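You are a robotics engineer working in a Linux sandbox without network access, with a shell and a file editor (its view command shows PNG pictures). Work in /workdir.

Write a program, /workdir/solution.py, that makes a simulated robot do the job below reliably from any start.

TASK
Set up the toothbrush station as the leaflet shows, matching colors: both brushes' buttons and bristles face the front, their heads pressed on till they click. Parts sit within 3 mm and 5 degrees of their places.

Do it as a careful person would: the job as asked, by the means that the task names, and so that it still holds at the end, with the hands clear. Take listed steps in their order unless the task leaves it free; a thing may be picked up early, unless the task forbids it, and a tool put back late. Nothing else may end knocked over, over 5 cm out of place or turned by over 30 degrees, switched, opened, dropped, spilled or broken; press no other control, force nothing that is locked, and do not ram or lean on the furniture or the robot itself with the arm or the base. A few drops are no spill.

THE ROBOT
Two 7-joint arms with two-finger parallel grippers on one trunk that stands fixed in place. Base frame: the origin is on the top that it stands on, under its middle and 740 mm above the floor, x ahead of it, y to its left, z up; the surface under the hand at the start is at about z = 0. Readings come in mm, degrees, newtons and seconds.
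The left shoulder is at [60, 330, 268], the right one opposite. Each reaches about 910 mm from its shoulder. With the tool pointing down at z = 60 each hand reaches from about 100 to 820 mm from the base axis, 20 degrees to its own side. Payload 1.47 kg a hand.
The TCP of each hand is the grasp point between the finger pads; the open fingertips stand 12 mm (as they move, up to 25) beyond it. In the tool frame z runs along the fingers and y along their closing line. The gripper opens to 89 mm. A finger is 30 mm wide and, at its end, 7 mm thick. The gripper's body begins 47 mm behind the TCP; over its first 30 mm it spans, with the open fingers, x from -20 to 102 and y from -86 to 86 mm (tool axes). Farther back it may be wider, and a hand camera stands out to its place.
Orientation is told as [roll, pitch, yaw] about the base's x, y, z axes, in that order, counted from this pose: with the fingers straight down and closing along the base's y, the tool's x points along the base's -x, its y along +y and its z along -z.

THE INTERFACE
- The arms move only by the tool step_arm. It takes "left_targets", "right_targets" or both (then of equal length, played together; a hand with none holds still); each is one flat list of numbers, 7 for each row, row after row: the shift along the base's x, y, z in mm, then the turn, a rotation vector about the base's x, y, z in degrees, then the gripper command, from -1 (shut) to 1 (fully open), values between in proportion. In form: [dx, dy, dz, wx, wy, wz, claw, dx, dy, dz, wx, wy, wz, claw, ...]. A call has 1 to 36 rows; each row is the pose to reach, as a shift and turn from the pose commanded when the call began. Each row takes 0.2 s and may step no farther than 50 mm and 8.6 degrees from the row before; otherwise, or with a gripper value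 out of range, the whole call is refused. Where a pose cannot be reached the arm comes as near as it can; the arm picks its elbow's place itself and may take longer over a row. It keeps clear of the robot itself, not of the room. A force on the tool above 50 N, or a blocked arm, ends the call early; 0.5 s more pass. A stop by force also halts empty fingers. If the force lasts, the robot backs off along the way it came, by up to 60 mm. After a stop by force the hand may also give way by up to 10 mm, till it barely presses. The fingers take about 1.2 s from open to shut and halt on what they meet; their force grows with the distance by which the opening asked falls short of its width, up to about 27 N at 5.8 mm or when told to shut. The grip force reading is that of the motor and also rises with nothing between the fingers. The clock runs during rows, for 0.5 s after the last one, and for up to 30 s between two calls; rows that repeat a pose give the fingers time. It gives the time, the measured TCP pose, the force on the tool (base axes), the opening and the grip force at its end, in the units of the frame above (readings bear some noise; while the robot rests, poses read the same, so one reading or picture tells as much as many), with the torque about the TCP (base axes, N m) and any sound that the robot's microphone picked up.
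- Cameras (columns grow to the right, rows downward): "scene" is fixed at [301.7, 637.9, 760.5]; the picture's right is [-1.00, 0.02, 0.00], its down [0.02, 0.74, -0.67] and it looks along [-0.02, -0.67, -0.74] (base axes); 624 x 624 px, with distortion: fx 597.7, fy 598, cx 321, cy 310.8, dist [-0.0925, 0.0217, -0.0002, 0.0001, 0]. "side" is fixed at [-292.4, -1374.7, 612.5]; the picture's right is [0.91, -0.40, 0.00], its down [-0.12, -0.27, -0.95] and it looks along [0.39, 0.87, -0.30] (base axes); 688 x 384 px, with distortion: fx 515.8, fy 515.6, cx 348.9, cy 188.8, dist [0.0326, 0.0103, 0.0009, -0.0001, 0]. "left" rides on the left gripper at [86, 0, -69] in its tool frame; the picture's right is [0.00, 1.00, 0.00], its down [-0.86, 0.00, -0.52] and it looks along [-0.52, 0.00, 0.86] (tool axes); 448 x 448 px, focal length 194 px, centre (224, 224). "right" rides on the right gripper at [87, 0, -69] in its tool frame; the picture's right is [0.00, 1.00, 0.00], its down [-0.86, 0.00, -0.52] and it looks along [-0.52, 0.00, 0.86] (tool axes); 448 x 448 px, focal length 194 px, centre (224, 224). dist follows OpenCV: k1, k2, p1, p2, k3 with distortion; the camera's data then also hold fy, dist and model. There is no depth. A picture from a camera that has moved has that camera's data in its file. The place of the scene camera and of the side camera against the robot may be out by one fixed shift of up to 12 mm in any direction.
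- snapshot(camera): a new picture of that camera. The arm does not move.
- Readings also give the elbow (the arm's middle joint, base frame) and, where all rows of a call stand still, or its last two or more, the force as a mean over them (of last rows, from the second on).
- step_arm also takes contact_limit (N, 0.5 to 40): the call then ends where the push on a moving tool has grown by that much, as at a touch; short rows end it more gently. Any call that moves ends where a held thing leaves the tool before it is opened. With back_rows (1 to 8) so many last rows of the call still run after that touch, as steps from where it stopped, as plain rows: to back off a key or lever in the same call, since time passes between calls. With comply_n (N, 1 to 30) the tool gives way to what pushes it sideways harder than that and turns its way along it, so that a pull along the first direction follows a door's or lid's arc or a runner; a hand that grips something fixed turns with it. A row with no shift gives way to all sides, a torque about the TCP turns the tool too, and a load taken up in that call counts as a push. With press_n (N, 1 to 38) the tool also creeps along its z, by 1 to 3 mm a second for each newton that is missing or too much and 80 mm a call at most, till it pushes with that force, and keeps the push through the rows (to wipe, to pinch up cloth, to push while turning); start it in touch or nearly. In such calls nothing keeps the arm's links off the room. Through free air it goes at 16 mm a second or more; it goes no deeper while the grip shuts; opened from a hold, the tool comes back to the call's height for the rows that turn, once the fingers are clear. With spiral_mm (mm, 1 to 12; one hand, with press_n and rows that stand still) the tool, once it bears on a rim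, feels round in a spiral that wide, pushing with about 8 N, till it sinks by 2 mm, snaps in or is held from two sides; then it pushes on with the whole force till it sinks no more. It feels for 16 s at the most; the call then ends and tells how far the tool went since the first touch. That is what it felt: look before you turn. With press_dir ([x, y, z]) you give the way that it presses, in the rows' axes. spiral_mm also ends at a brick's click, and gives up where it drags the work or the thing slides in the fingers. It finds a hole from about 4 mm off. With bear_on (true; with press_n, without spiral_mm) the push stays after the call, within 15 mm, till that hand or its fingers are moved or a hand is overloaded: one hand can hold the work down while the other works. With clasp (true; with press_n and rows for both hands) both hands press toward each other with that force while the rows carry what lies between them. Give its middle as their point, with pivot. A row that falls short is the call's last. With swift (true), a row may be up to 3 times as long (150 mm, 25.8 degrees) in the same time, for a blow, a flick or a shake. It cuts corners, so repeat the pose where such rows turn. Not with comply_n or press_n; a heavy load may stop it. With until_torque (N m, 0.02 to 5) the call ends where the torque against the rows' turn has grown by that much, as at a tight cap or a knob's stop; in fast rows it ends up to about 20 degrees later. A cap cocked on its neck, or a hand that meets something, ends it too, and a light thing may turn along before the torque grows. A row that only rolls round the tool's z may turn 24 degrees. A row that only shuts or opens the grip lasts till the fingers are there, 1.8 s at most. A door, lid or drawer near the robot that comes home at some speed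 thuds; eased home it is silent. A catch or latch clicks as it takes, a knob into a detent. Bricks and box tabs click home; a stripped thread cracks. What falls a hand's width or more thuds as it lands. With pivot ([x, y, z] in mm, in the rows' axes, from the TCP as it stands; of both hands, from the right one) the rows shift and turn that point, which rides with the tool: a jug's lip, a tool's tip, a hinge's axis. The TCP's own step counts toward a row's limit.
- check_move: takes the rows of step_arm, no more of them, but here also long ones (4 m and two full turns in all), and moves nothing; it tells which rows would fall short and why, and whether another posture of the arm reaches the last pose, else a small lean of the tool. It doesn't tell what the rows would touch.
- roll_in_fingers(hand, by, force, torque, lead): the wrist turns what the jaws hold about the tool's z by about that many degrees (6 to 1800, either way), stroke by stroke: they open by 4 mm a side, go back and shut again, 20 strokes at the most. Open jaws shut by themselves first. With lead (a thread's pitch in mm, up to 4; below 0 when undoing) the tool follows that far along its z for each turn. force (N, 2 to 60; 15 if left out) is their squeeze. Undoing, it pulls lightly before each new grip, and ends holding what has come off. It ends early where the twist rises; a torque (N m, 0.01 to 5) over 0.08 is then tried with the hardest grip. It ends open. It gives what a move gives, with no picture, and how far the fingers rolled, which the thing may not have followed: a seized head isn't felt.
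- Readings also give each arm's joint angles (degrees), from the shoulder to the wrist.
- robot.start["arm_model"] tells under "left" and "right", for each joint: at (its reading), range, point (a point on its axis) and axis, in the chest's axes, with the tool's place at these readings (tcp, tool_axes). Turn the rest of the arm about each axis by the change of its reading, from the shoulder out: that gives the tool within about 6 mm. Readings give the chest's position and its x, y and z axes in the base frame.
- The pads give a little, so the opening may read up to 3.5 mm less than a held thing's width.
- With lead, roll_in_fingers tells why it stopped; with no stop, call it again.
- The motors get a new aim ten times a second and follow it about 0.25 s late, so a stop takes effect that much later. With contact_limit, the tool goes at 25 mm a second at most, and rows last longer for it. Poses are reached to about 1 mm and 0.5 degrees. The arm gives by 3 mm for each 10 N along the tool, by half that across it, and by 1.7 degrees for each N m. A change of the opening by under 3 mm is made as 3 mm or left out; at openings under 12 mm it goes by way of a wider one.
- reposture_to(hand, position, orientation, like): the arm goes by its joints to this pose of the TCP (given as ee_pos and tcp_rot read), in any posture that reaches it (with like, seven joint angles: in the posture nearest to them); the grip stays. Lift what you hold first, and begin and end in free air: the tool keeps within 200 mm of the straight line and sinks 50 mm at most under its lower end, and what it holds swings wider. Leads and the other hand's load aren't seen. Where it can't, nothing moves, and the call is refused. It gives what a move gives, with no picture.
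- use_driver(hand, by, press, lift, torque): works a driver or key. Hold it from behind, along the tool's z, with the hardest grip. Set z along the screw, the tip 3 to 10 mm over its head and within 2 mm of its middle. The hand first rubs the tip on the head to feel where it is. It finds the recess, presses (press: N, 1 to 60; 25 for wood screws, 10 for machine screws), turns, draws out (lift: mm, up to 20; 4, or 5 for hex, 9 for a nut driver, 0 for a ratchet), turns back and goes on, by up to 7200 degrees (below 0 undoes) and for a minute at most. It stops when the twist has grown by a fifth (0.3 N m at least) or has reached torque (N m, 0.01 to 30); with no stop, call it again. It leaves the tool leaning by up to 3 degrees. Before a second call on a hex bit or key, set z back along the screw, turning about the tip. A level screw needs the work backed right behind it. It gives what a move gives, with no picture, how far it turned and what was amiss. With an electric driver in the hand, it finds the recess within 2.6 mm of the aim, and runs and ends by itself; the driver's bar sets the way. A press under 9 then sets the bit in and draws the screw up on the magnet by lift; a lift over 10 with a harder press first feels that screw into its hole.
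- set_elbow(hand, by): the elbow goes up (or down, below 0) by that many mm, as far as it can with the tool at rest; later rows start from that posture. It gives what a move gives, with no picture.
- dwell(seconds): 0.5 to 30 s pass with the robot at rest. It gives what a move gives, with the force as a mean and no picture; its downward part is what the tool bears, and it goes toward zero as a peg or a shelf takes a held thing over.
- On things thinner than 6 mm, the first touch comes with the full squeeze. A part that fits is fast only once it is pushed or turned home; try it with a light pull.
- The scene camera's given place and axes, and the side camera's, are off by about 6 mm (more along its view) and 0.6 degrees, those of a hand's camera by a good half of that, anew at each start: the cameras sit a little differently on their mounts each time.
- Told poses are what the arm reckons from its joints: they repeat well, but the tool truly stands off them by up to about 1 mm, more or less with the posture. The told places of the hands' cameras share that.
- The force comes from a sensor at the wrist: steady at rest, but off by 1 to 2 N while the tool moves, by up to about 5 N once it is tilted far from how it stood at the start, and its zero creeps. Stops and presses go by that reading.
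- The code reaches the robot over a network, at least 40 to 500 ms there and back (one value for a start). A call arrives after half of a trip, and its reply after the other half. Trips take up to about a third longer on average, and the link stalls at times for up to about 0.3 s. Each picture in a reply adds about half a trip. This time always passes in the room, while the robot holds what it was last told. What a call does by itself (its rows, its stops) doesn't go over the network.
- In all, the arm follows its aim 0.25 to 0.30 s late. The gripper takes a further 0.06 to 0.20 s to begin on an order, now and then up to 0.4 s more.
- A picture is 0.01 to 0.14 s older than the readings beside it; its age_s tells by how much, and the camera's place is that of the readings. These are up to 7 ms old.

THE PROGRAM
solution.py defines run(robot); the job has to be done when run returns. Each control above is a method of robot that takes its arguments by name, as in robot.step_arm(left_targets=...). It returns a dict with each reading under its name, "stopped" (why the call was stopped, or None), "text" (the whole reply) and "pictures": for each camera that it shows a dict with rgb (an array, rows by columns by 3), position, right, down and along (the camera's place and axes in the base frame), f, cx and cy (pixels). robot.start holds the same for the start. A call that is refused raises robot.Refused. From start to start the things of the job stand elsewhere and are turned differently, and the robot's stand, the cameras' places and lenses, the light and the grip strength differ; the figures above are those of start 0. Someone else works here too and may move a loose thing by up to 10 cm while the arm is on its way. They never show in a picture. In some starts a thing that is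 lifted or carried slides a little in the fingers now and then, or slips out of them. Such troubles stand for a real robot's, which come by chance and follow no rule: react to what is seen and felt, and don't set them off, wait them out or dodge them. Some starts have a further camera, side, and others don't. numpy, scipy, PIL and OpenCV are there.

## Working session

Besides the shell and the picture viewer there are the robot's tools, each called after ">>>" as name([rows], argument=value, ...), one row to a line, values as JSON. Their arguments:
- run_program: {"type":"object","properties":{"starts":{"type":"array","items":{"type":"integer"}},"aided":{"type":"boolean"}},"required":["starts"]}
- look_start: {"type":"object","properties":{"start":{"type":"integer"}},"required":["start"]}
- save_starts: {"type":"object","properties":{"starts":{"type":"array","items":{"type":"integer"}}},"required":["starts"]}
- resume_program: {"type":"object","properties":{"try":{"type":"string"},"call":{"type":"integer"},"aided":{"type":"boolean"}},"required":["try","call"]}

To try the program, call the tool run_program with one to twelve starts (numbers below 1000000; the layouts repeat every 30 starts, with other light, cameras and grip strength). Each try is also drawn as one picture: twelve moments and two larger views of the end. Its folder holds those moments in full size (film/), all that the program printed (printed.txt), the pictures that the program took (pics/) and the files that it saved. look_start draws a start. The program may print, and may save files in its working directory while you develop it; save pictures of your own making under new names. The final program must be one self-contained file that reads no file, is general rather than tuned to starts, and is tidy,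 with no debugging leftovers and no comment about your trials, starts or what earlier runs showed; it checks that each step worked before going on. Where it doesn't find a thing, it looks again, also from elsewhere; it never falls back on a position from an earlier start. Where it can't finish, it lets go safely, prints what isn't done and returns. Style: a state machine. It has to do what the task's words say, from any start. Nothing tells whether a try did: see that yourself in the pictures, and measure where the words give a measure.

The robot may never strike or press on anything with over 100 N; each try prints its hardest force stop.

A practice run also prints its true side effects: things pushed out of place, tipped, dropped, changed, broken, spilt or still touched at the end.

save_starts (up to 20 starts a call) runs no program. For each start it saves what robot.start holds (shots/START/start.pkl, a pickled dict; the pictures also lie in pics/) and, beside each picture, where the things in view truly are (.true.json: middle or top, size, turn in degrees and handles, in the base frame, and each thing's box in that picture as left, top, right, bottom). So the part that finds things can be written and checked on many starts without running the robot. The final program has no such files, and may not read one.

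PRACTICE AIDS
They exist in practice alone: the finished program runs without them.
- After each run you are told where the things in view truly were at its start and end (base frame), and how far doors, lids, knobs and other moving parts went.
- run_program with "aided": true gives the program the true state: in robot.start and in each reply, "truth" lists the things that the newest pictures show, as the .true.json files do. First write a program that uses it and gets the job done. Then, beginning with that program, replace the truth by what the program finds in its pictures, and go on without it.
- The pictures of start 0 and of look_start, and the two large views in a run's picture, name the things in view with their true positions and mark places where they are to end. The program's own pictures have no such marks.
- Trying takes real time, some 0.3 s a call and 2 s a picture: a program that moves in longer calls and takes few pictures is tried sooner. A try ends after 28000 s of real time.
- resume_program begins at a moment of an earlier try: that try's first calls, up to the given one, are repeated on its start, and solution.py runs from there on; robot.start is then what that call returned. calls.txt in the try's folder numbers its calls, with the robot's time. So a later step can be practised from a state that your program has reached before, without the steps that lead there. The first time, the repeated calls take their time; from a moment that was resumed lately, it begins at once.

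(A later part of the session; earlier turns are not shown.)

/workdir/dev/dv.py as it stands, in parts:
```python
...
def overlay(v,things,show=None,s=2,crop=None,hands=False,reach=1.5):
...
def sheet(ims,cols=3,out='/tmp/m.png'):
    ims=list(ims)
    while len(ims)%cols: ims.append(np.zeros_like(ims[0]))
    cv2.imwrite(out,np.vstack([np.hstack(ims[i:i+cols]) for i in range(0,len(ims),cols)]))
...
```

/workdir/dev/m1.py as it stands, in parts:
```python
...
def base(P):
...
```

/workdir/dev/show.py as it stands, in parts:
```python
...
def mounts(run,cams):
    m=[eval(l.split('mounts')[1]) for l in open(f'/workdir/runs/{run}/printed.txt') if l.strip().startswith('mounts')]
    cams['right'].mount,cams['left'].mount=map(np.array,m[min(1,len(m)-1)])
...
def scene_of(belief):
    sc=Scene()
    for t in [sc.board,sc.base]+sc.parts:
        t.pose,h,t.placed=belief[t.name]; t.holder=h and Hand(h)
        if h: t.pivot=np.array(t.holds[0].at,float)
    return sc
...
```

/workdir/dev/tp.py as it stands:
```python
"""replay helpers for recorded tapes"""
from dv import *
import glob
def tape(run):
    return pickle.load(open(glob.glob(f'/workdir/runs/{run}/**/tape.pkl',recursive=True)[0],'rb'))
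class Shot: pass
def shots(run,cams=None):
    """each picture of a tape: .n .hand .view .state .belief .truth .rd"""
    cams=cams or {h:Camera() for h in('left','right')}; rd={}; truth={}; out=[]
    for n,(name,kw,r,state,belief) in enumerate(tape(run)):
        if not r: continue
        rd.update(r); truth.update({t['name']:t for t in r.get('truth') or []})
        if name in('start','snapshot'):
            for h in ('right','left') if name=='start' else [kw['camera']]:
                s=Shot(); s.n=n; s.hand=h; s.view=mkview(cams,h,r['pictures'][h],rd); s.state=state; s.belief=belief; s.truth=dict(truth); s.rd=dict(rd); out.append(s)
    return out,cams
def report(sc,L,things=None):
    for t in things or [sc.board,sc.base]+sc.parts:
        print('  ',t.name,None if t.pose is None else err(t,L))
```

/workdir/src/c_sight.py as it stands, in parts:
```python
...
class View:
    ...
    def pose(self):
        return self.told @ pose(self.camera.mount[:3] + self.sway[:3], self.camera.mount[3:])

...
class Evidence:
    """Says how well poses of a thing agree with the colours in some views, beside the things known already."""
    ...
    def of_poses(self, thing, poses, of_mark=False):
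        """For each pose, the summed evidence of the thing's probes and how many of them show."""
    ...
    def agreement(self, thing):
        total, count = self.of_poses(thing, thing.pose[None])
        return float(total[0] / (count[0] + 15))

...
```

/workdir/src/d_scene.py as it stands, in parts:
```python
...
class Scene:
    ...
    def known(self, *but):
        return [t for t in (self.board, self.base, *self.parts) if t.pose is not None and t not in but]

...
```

View /tmp/m.png

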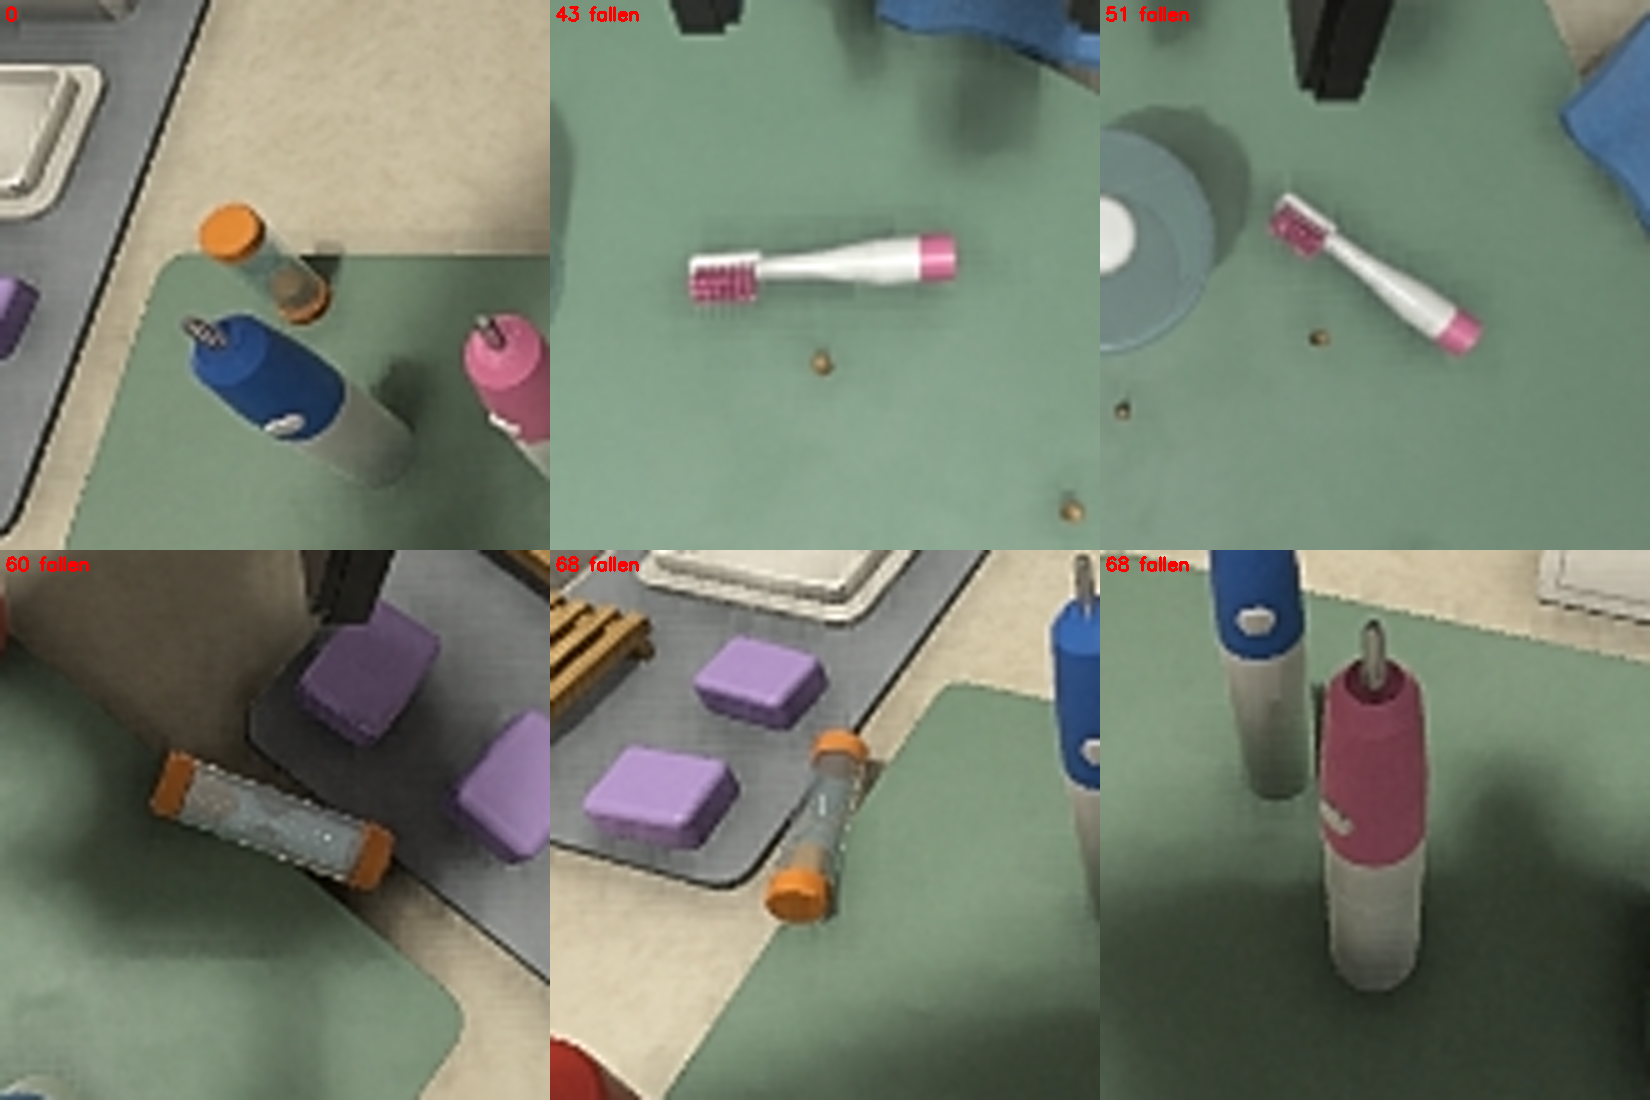

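```bash
cd /workdir; grep -v 'lim None' runs/017_start0/printed.txt | grep -v -E '^        (board|base|drawer|sand|green|yellow|cover|cup|pink|blue)' | cut -c1-230 | sed -n '1,62p'
```

```text
    0     1 FIND_STATION 0.6s 
        mounts [[-2.77, 0.15, -1.12, -0.01, 0.28, 0.29], [2.74, 1.89, -6.35, -0.04, -0.17, -0.2]]
        fits base:0.82/1695 base:0.81/1691 board:0.89/1014
      #3 picture right 
      #5 picture right 
      #7 picture right 
      #9 picture right 
      #12 picture left 
      #14 picture left 
      #16 picture left 
      #18 picture left 
   41   197 SURVEY    9.7s 
        mounts [[-2.65, -2.23, -2.64, -0.15, 0.19, 0.13], [0.49, -0.37, -8.62, -0.09, -0.11, -0.33]]
   57   253 CHOOSE    0.2s drawer right hold z10 pick [   0.6   -7.  -130.   211.3  424.9] place [ -0.1   0.2  -0.1  54.3 295.2] open 32 rel 30 short 0 SEAT
      #22 picture right 
   64   282 APPROACH  0.1s drawer err [-1.5 -0.2 -1.9] yaw -0.2 lean 7.1/7 | base err [ 0.4 -0.  -0.9] yaw -0.1 lean 0.2/0
        fits drawer:0.89/786
      #24 r rows 7 lim 6 at [164.6, 167.0, 37.2] [4.8, 5.0, -130.0] miss [ 0.5 -0.2 -0.6] F [0.2, 0.0, 0.1] gap 31.9 elb 499 J7 60  
   70   306 GRASP     0.0s drawer err [-0.5 -0.3 -1.6] yaw -0.2 lean 7.1/6 | base err [ 0.4 -0.  -0.9] yaw -0.1 lean 0.2/0
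   75   319 CARRY     0.0s 
      #27 picture right 
   75   321 ALIGN     0.3s drawer err [ 1.4  0.1 -1.1] yaw -0.6 lean 0.2/1 | base err [ 0.4 -0.  -0.9] yaw -0.1 lean 0.2/0 | in hand [-0.4 -0.5  0.2] [ 0.1 -0.5  0.2]
        fits base:0.72/42 drawer:0.69/323 drawer:0.68/331 drawer:0.32/245
      #28 r rows 29 lim 6 at [204.3, -29.5, 42.4] [-0.1, 0.4, 0.1] miss [-76.4  -0.1  -0.1] F [-0.8, 0.3, -0.2] gap 16.0 elb 519 J7 -78 stopped in row 12 (right hand): the force on the tool changed by as much as was asked; the 
   80   325 INSERT    0.0s drawer err [ 1.3 -0.1 -1.5] yaw -0.1 lean 0.2/1 | base err [ 0.4 -0.  -0.9] yaw -0.1 lean 0.2/0 | out 71.4
   81   327 BACK_OFF  0.0s 
      #30 picture right 
   81   328 ALIGN     0.3s drawer err [ 1.4  1.2 -1.8] yaw 1.2 lean 0.8/1 | base err [ 0.4 -0.  -0.9] yaw -0.1 lean 0.2/0 | in hand [-0.3 -0.6  1.6] [ 0.2 -1.5 -1.1]
        fits base:0.77/33 drawer:0.72/319 drawer:0.69/321 drawer:0.79/120
      #31 r rows 25 lim 6 at [206.2, -29.1, 43.7] [-0.3, 1.8, -1.4] miss [-75.    0.2  -0.2] F [0.0, 0.0, -0.5] gap 16.0 elb 516 J7 -79 stopped in row 9 (right hand): the force on the tool changed by as much as was asked; the  
   84   332 INSERT    0.0s drawer err [ 1.6  0.9 -1.8] yaw 1.7 lean 0.5/1 | base err [-0.6 -0.  -0.9] yaw -0.1 lean 0.2/0 | out 70.0
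   86   334 BACK_OFF  0.0s 
      #33 r rows 22 lim 6 at [207.4, -29.2, 41.9] [0.2, 1.9, -1.3] miss [-73.8   0.1  -0.2] F [0.0, -0.1, -0.4] gap 16.0 elb 515 J7 -79 stopped in row 5 (right hand): the force on the tool changed by as much as was asked; the  
   88   337 INSERT    0.0s drawer err [ 0.8  1.1 -1.7] yaw 1.8 lean 0.4/0 | base err [-1.6 -0.  -0.9] yaw -1.1 lean 0.2/0 | out 68.8
   89   339 BACK_OFF  0.0s 
      #35 r rows 21 lim 6 at [205.4, -29.9, 45.8] [0.2, 2.0, -0.9] miss [-75.8  -0.6   0.1] F [0.1, 0.3, -0.3] gap 16.0 elb 515 J7 -79 stopped in row 4 (right hand): the force on the tool changed by as much as was asked; the  
   90   342 INSERT    0.0s drawer err [ 0.7  0.7 -1.9] yaw 1.2 lean 0.5/0 | base err [-1.6 -0.  -0.9] yaw -1.1 lean 0.2/0 | out 70.8
   92   343 BACK_OFF  0.0s 
      #37 r rows 22 lim 6 at [277.6, -28.2, 42.6] [0.0, 1.8, -0.8] miss [-3.6 -0.5 -0.4] F [-0.7, -0.6, 0.1] gap 16.0 elb 503 J7 -88 stopped in row 22 (right hand): the force on the tool changed by as much as was asked; the 
   98   350 INSERT    0.0s drawer err [ 1.   0.4 -1.9] yaw 1.3 lean 0.3/0 | base err [-1.6 -0.  -0.9] yaw -1.1 lean 0.2/0 | out -1.4
  101   355 RELEASE   0.0s 
      #40 picture right 
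  101   356 VERIFY    0.2s drawer err [ 1.5 -0.1 -0.7] yaw -0.2 lean 2.1/0 | base err [ 0.6  0.2 -1. ] yaw -0.6 lean 0.2/0 | off [0.9 2.  2.3 1.6] placed True
        fits base:0.83/917 drawer:0.91/554
  107   362 CHOOSE    0.4s sand timer left hold z68 pick [  0.    0.   75.   81.4 318.3] place [ -0.    0.2   0.4  48.5 417.2] open 37.6 rel 35.6 short 0 SEAT
      #44 picture left 
  111   367 APPROACH  0.1s sand timer err [ 0.5 -0.3 -0.7] lean 0.1/0 | base err [ 0.6  0.2 -1. ] yaw -0.6 lean 0.2/0
        fits sand timer:0.87/187
      #46 l rows 9 lim 6 at [444.3, 286.6, 86.0] [-0.3, -0.1, 74.9] miss [-0.2 -0.   0.4] F [-0.1, 0.1, 0.1] gap 38.4 elb 562 J7 -98  
  118   373 GRASP     0.0s sand timer err [ 0.4 -0.2 -0.8] lean 0.2/0 | base err [ 0.6  0.2 -1. ] yaw -0.6 lean 0.2/0
  124   381 CARRY     0.1s 
      #49 picture left 
  124   382 ALIGN     0.3s sand timer err [ 1.4 -0.1 -1.5] lean 0.3/1 | base err [ 0.6  0.2 -1. ] yaw -0.6 lean 0.2/0 | in hand [-1.3  0.7  0.6] [-0.4 -0.4 -0.1]
        fits base:0.91/1453 sand timer:0.92/208 sand timer:0.91/210 sand timer:0.91/213
      #50 l rows 14 lim 6 at [381.4, -30.2, 113.0] [-0.5, 0.7, 0.5] miss [ 0.8 -0.1  5.5] F [0.4, 0.4, 0.7] gap 21.2 elb 545 J7 -133 stopped in row 14 (left hand): the force on the tool changed by as much as was asked; the  
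  128   388 INSERT    0.0s sand timer err [ 1.5  0.3 -0.9] lean 0.3/1 | base err [ 0.6  0.2 -1. ] yaw -0.6 lean 0.2/0 | out 0.5
  132   392 RELEASE   0.0s 
      #53 picture left 
  132   393 VERIFY    0.2s sand timer err [ 0.6 -0.3 -1.4] lean 0.2/0 | base err [ 0.6  0.2 -1. ] yaw -0.6 lean 0.2/0 | off [-0.1  1.2  0.3  0. ] placed True
        fits base:0.89/1313 sand timer:0.83/133
  137   398 CHOOSE    0.1s green head right hold z70 pick [ -0.1   0.2   1.   20.9 207. ] place [ -0.    0.2   0.4  36.6 310.5] open 26.7 rel 24.7 short 0 SEAT
      #57 set_elbow {'hand': 'right', 'by': 122.89999999999998}
```

```bash
cd /workdir/dev; OMP_NUM_THREADS=1 python show.py 017_start0 27 30 x2; cd ..; grep -v 'lim None' runs/017_start9/printed.txt | grep -v -E '^        (board|base|drawer|sand|green|yellow|cover|cup|pink|blue)' | cut -c1-230 | sed -n '14,62p'
```

```text
      #20 check right hand would fall short: row 5, 6, 7 (row 5: the arm would meet the other arm; short by 95.0 mm and 0.0 degrees; another posture of the arm reaches the last pose)
   48   222 CHOOSE    0.2s drawer right hold z10 pick [   0.1    0.3 -180.   255.5  508.4] place [   0.     0.2 -180.   236.3  405.8] open 32 rel 30 short 0 SEAT
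      #23 picture right 
   55   248 APPROACH  0.1s drawer err [ 0.9  1.4 -0.3] yaw 0.1 lean 0.5/0 | base err [0.5 0.5 0.2] yaw 0.0 lean 0.2/0
        fits drawer:0.92/1585
      #25 r rows 7 lim 6 at [206.6, 236.7, 37.1] [0.0, -0.4, 179.9] miss [0.2 0.4 0.3] F [-0.2, -0.2, 0.2] gap 32.3 elb 467 J7 88  
   60   268 GRASP     0.0s drawer err [ 1.   0.9 -0.1] yaw 0.3 lean 0.5/0 | base err [0.5 0.5 0.2] yaw 0.0 lean 0.2/0
   62   276 CARRY     0.0s 
      #28 picture right 
      FORGET base
   62   278 ALIGN     0.1s drawer err [ 0.7 -0.1 -0.4] yaw 0.3 lean 0.4/0 | base MISSING | in hand [-0.2 -0.   0.3] [ 0.1 -0.1 -0.2]
        fits base:0.31/417 base:0.00/0 base:0.00/0
   62   278 REPLAN    0.0s 
      #30 picture right 
      #32 picture right 
      #34 picture right 
   77   297 FIND      0.6s 
        mounts [[-2.94, -0.58, 11.62, -0.33, -0.01, -0.02], [0.72, -0.06, 2.88, -0.11, 0.28, -0.02]]
        fits base:0.19/388 base:0.09/1006
      #36 picture right 
      #38 picture right 
      #40 picture right 
      #42 picture right 
   94   322 FIND      0.8s 
        mounts [[-2.94, -0.58, 11.62, -0.33, -0.01, -0.02], [0.72, -0.06, 2.88, -0.11, 0.28, -0.02]]
        fits base:0.83/1628 base:0.83/1625
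   94   323 REPLAN    0.0s drawer right hold z10 pick [  -0.    -0.  -170.   207.2  349.8] place [  -0.    -0.  -180.2  236.6  407. ] open 32 rel 30 short 0 SEAT
   98   327 CARRY     0.0s 
      #45 picture right 
      FORGET base
   98   328 ALIGN     0.1s drawer err [ 1.   0.2 -0.5] yaw -0.0 lean 0.2/0 | base MISSING | in hand [ 0. -0.  0.] [0. 0. 0.]
        fits base:0.35/429 base:0.00/0 base:0.00/0
   98   328 REPLAN    0.0s 
      #47 picture right 
      #49 picture right 
      #51 picture right 
  113   347 FIND      0.7s 
        mounts [[-2.94, -0.58, 11.62, -0.33, -0.01, -0.02], [0.72, -0.06, 2.88, -0.11, 0.28, -0.02]]
        fits base:0.09/507 base:0.17/1097
      #53 picture right 
      #55 picture right 
      #57 picture right 
      #59 picture right 
  130   371 FIND      0.8s 
        mounts [[-2.94, -0.58, 11.62, -0.33, -0.01, -0.02], [0.72, -0.06, 2.88, -0.11, 0.28, -0.02]]
        fits base:0.83/1619 base:0.83/1619
  130   373 REPLAN    0.0s drawer right hold z10 pick [  -0.     0.1 -170.   207.1  350.2] place [  -0.1    0.  -180.1  236.5  407.1] open 32 rel 30 short 0 SEAT
  134   377 CARRY     0.0s 
      #62 picture right 
```

View /tmp/m.png

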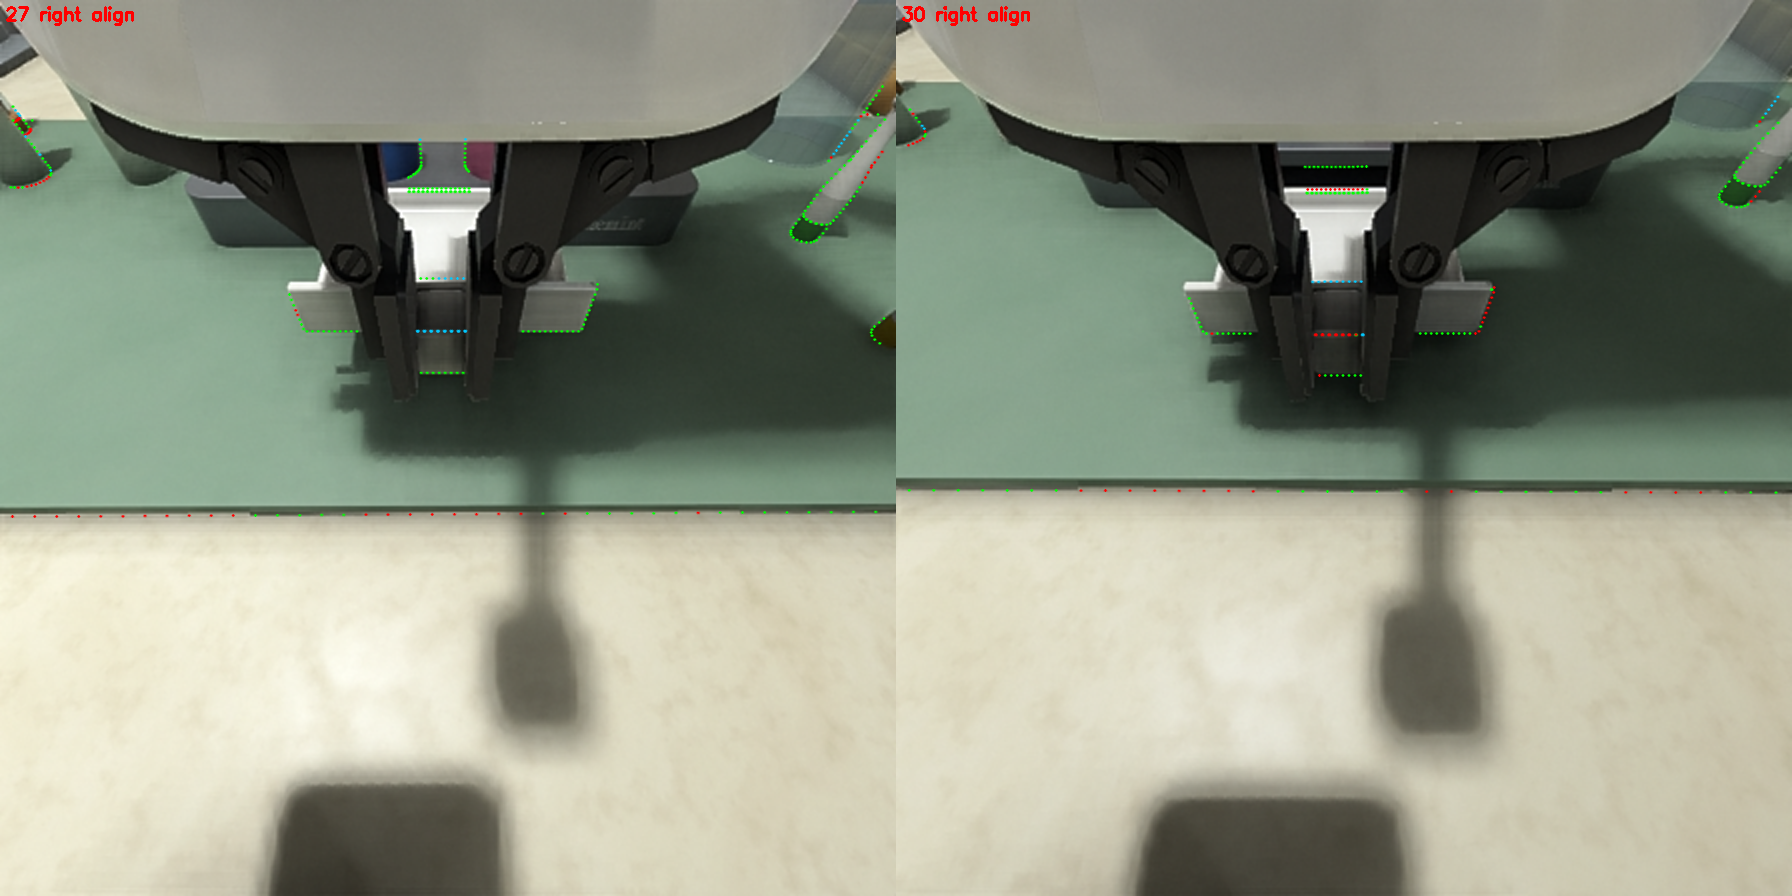

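```bash
cd /workdir/dev; cat > t21.py <<'E'
from show import *
S,cams=shots('017_start9'); mounts('017_start9',cams); ims=[]
for s in S:
    if s.n in (28,32):
        sc=scene_of(s.belief); sc.base.pose=scene_of(S[[q.n for q in S].index(28)].belief).base.pose
        ims.append(overlay(s.view,sc.known(),s=2))
        ev=Evidence([s.view],sc.known(sc.base)); print(s.n,ev.agreement(sc.base),ev.of_poses(sc.base,sc.base.pose[None]))
sheet(ims,2)
E
OMP_NUM_THREADS=1 python t21.py
```

```text
28 0.10302794709497569 (array([5.], dtype=float32), array([34]))
32 0.0 (array([0.], dtype=float32), array([0]))
```

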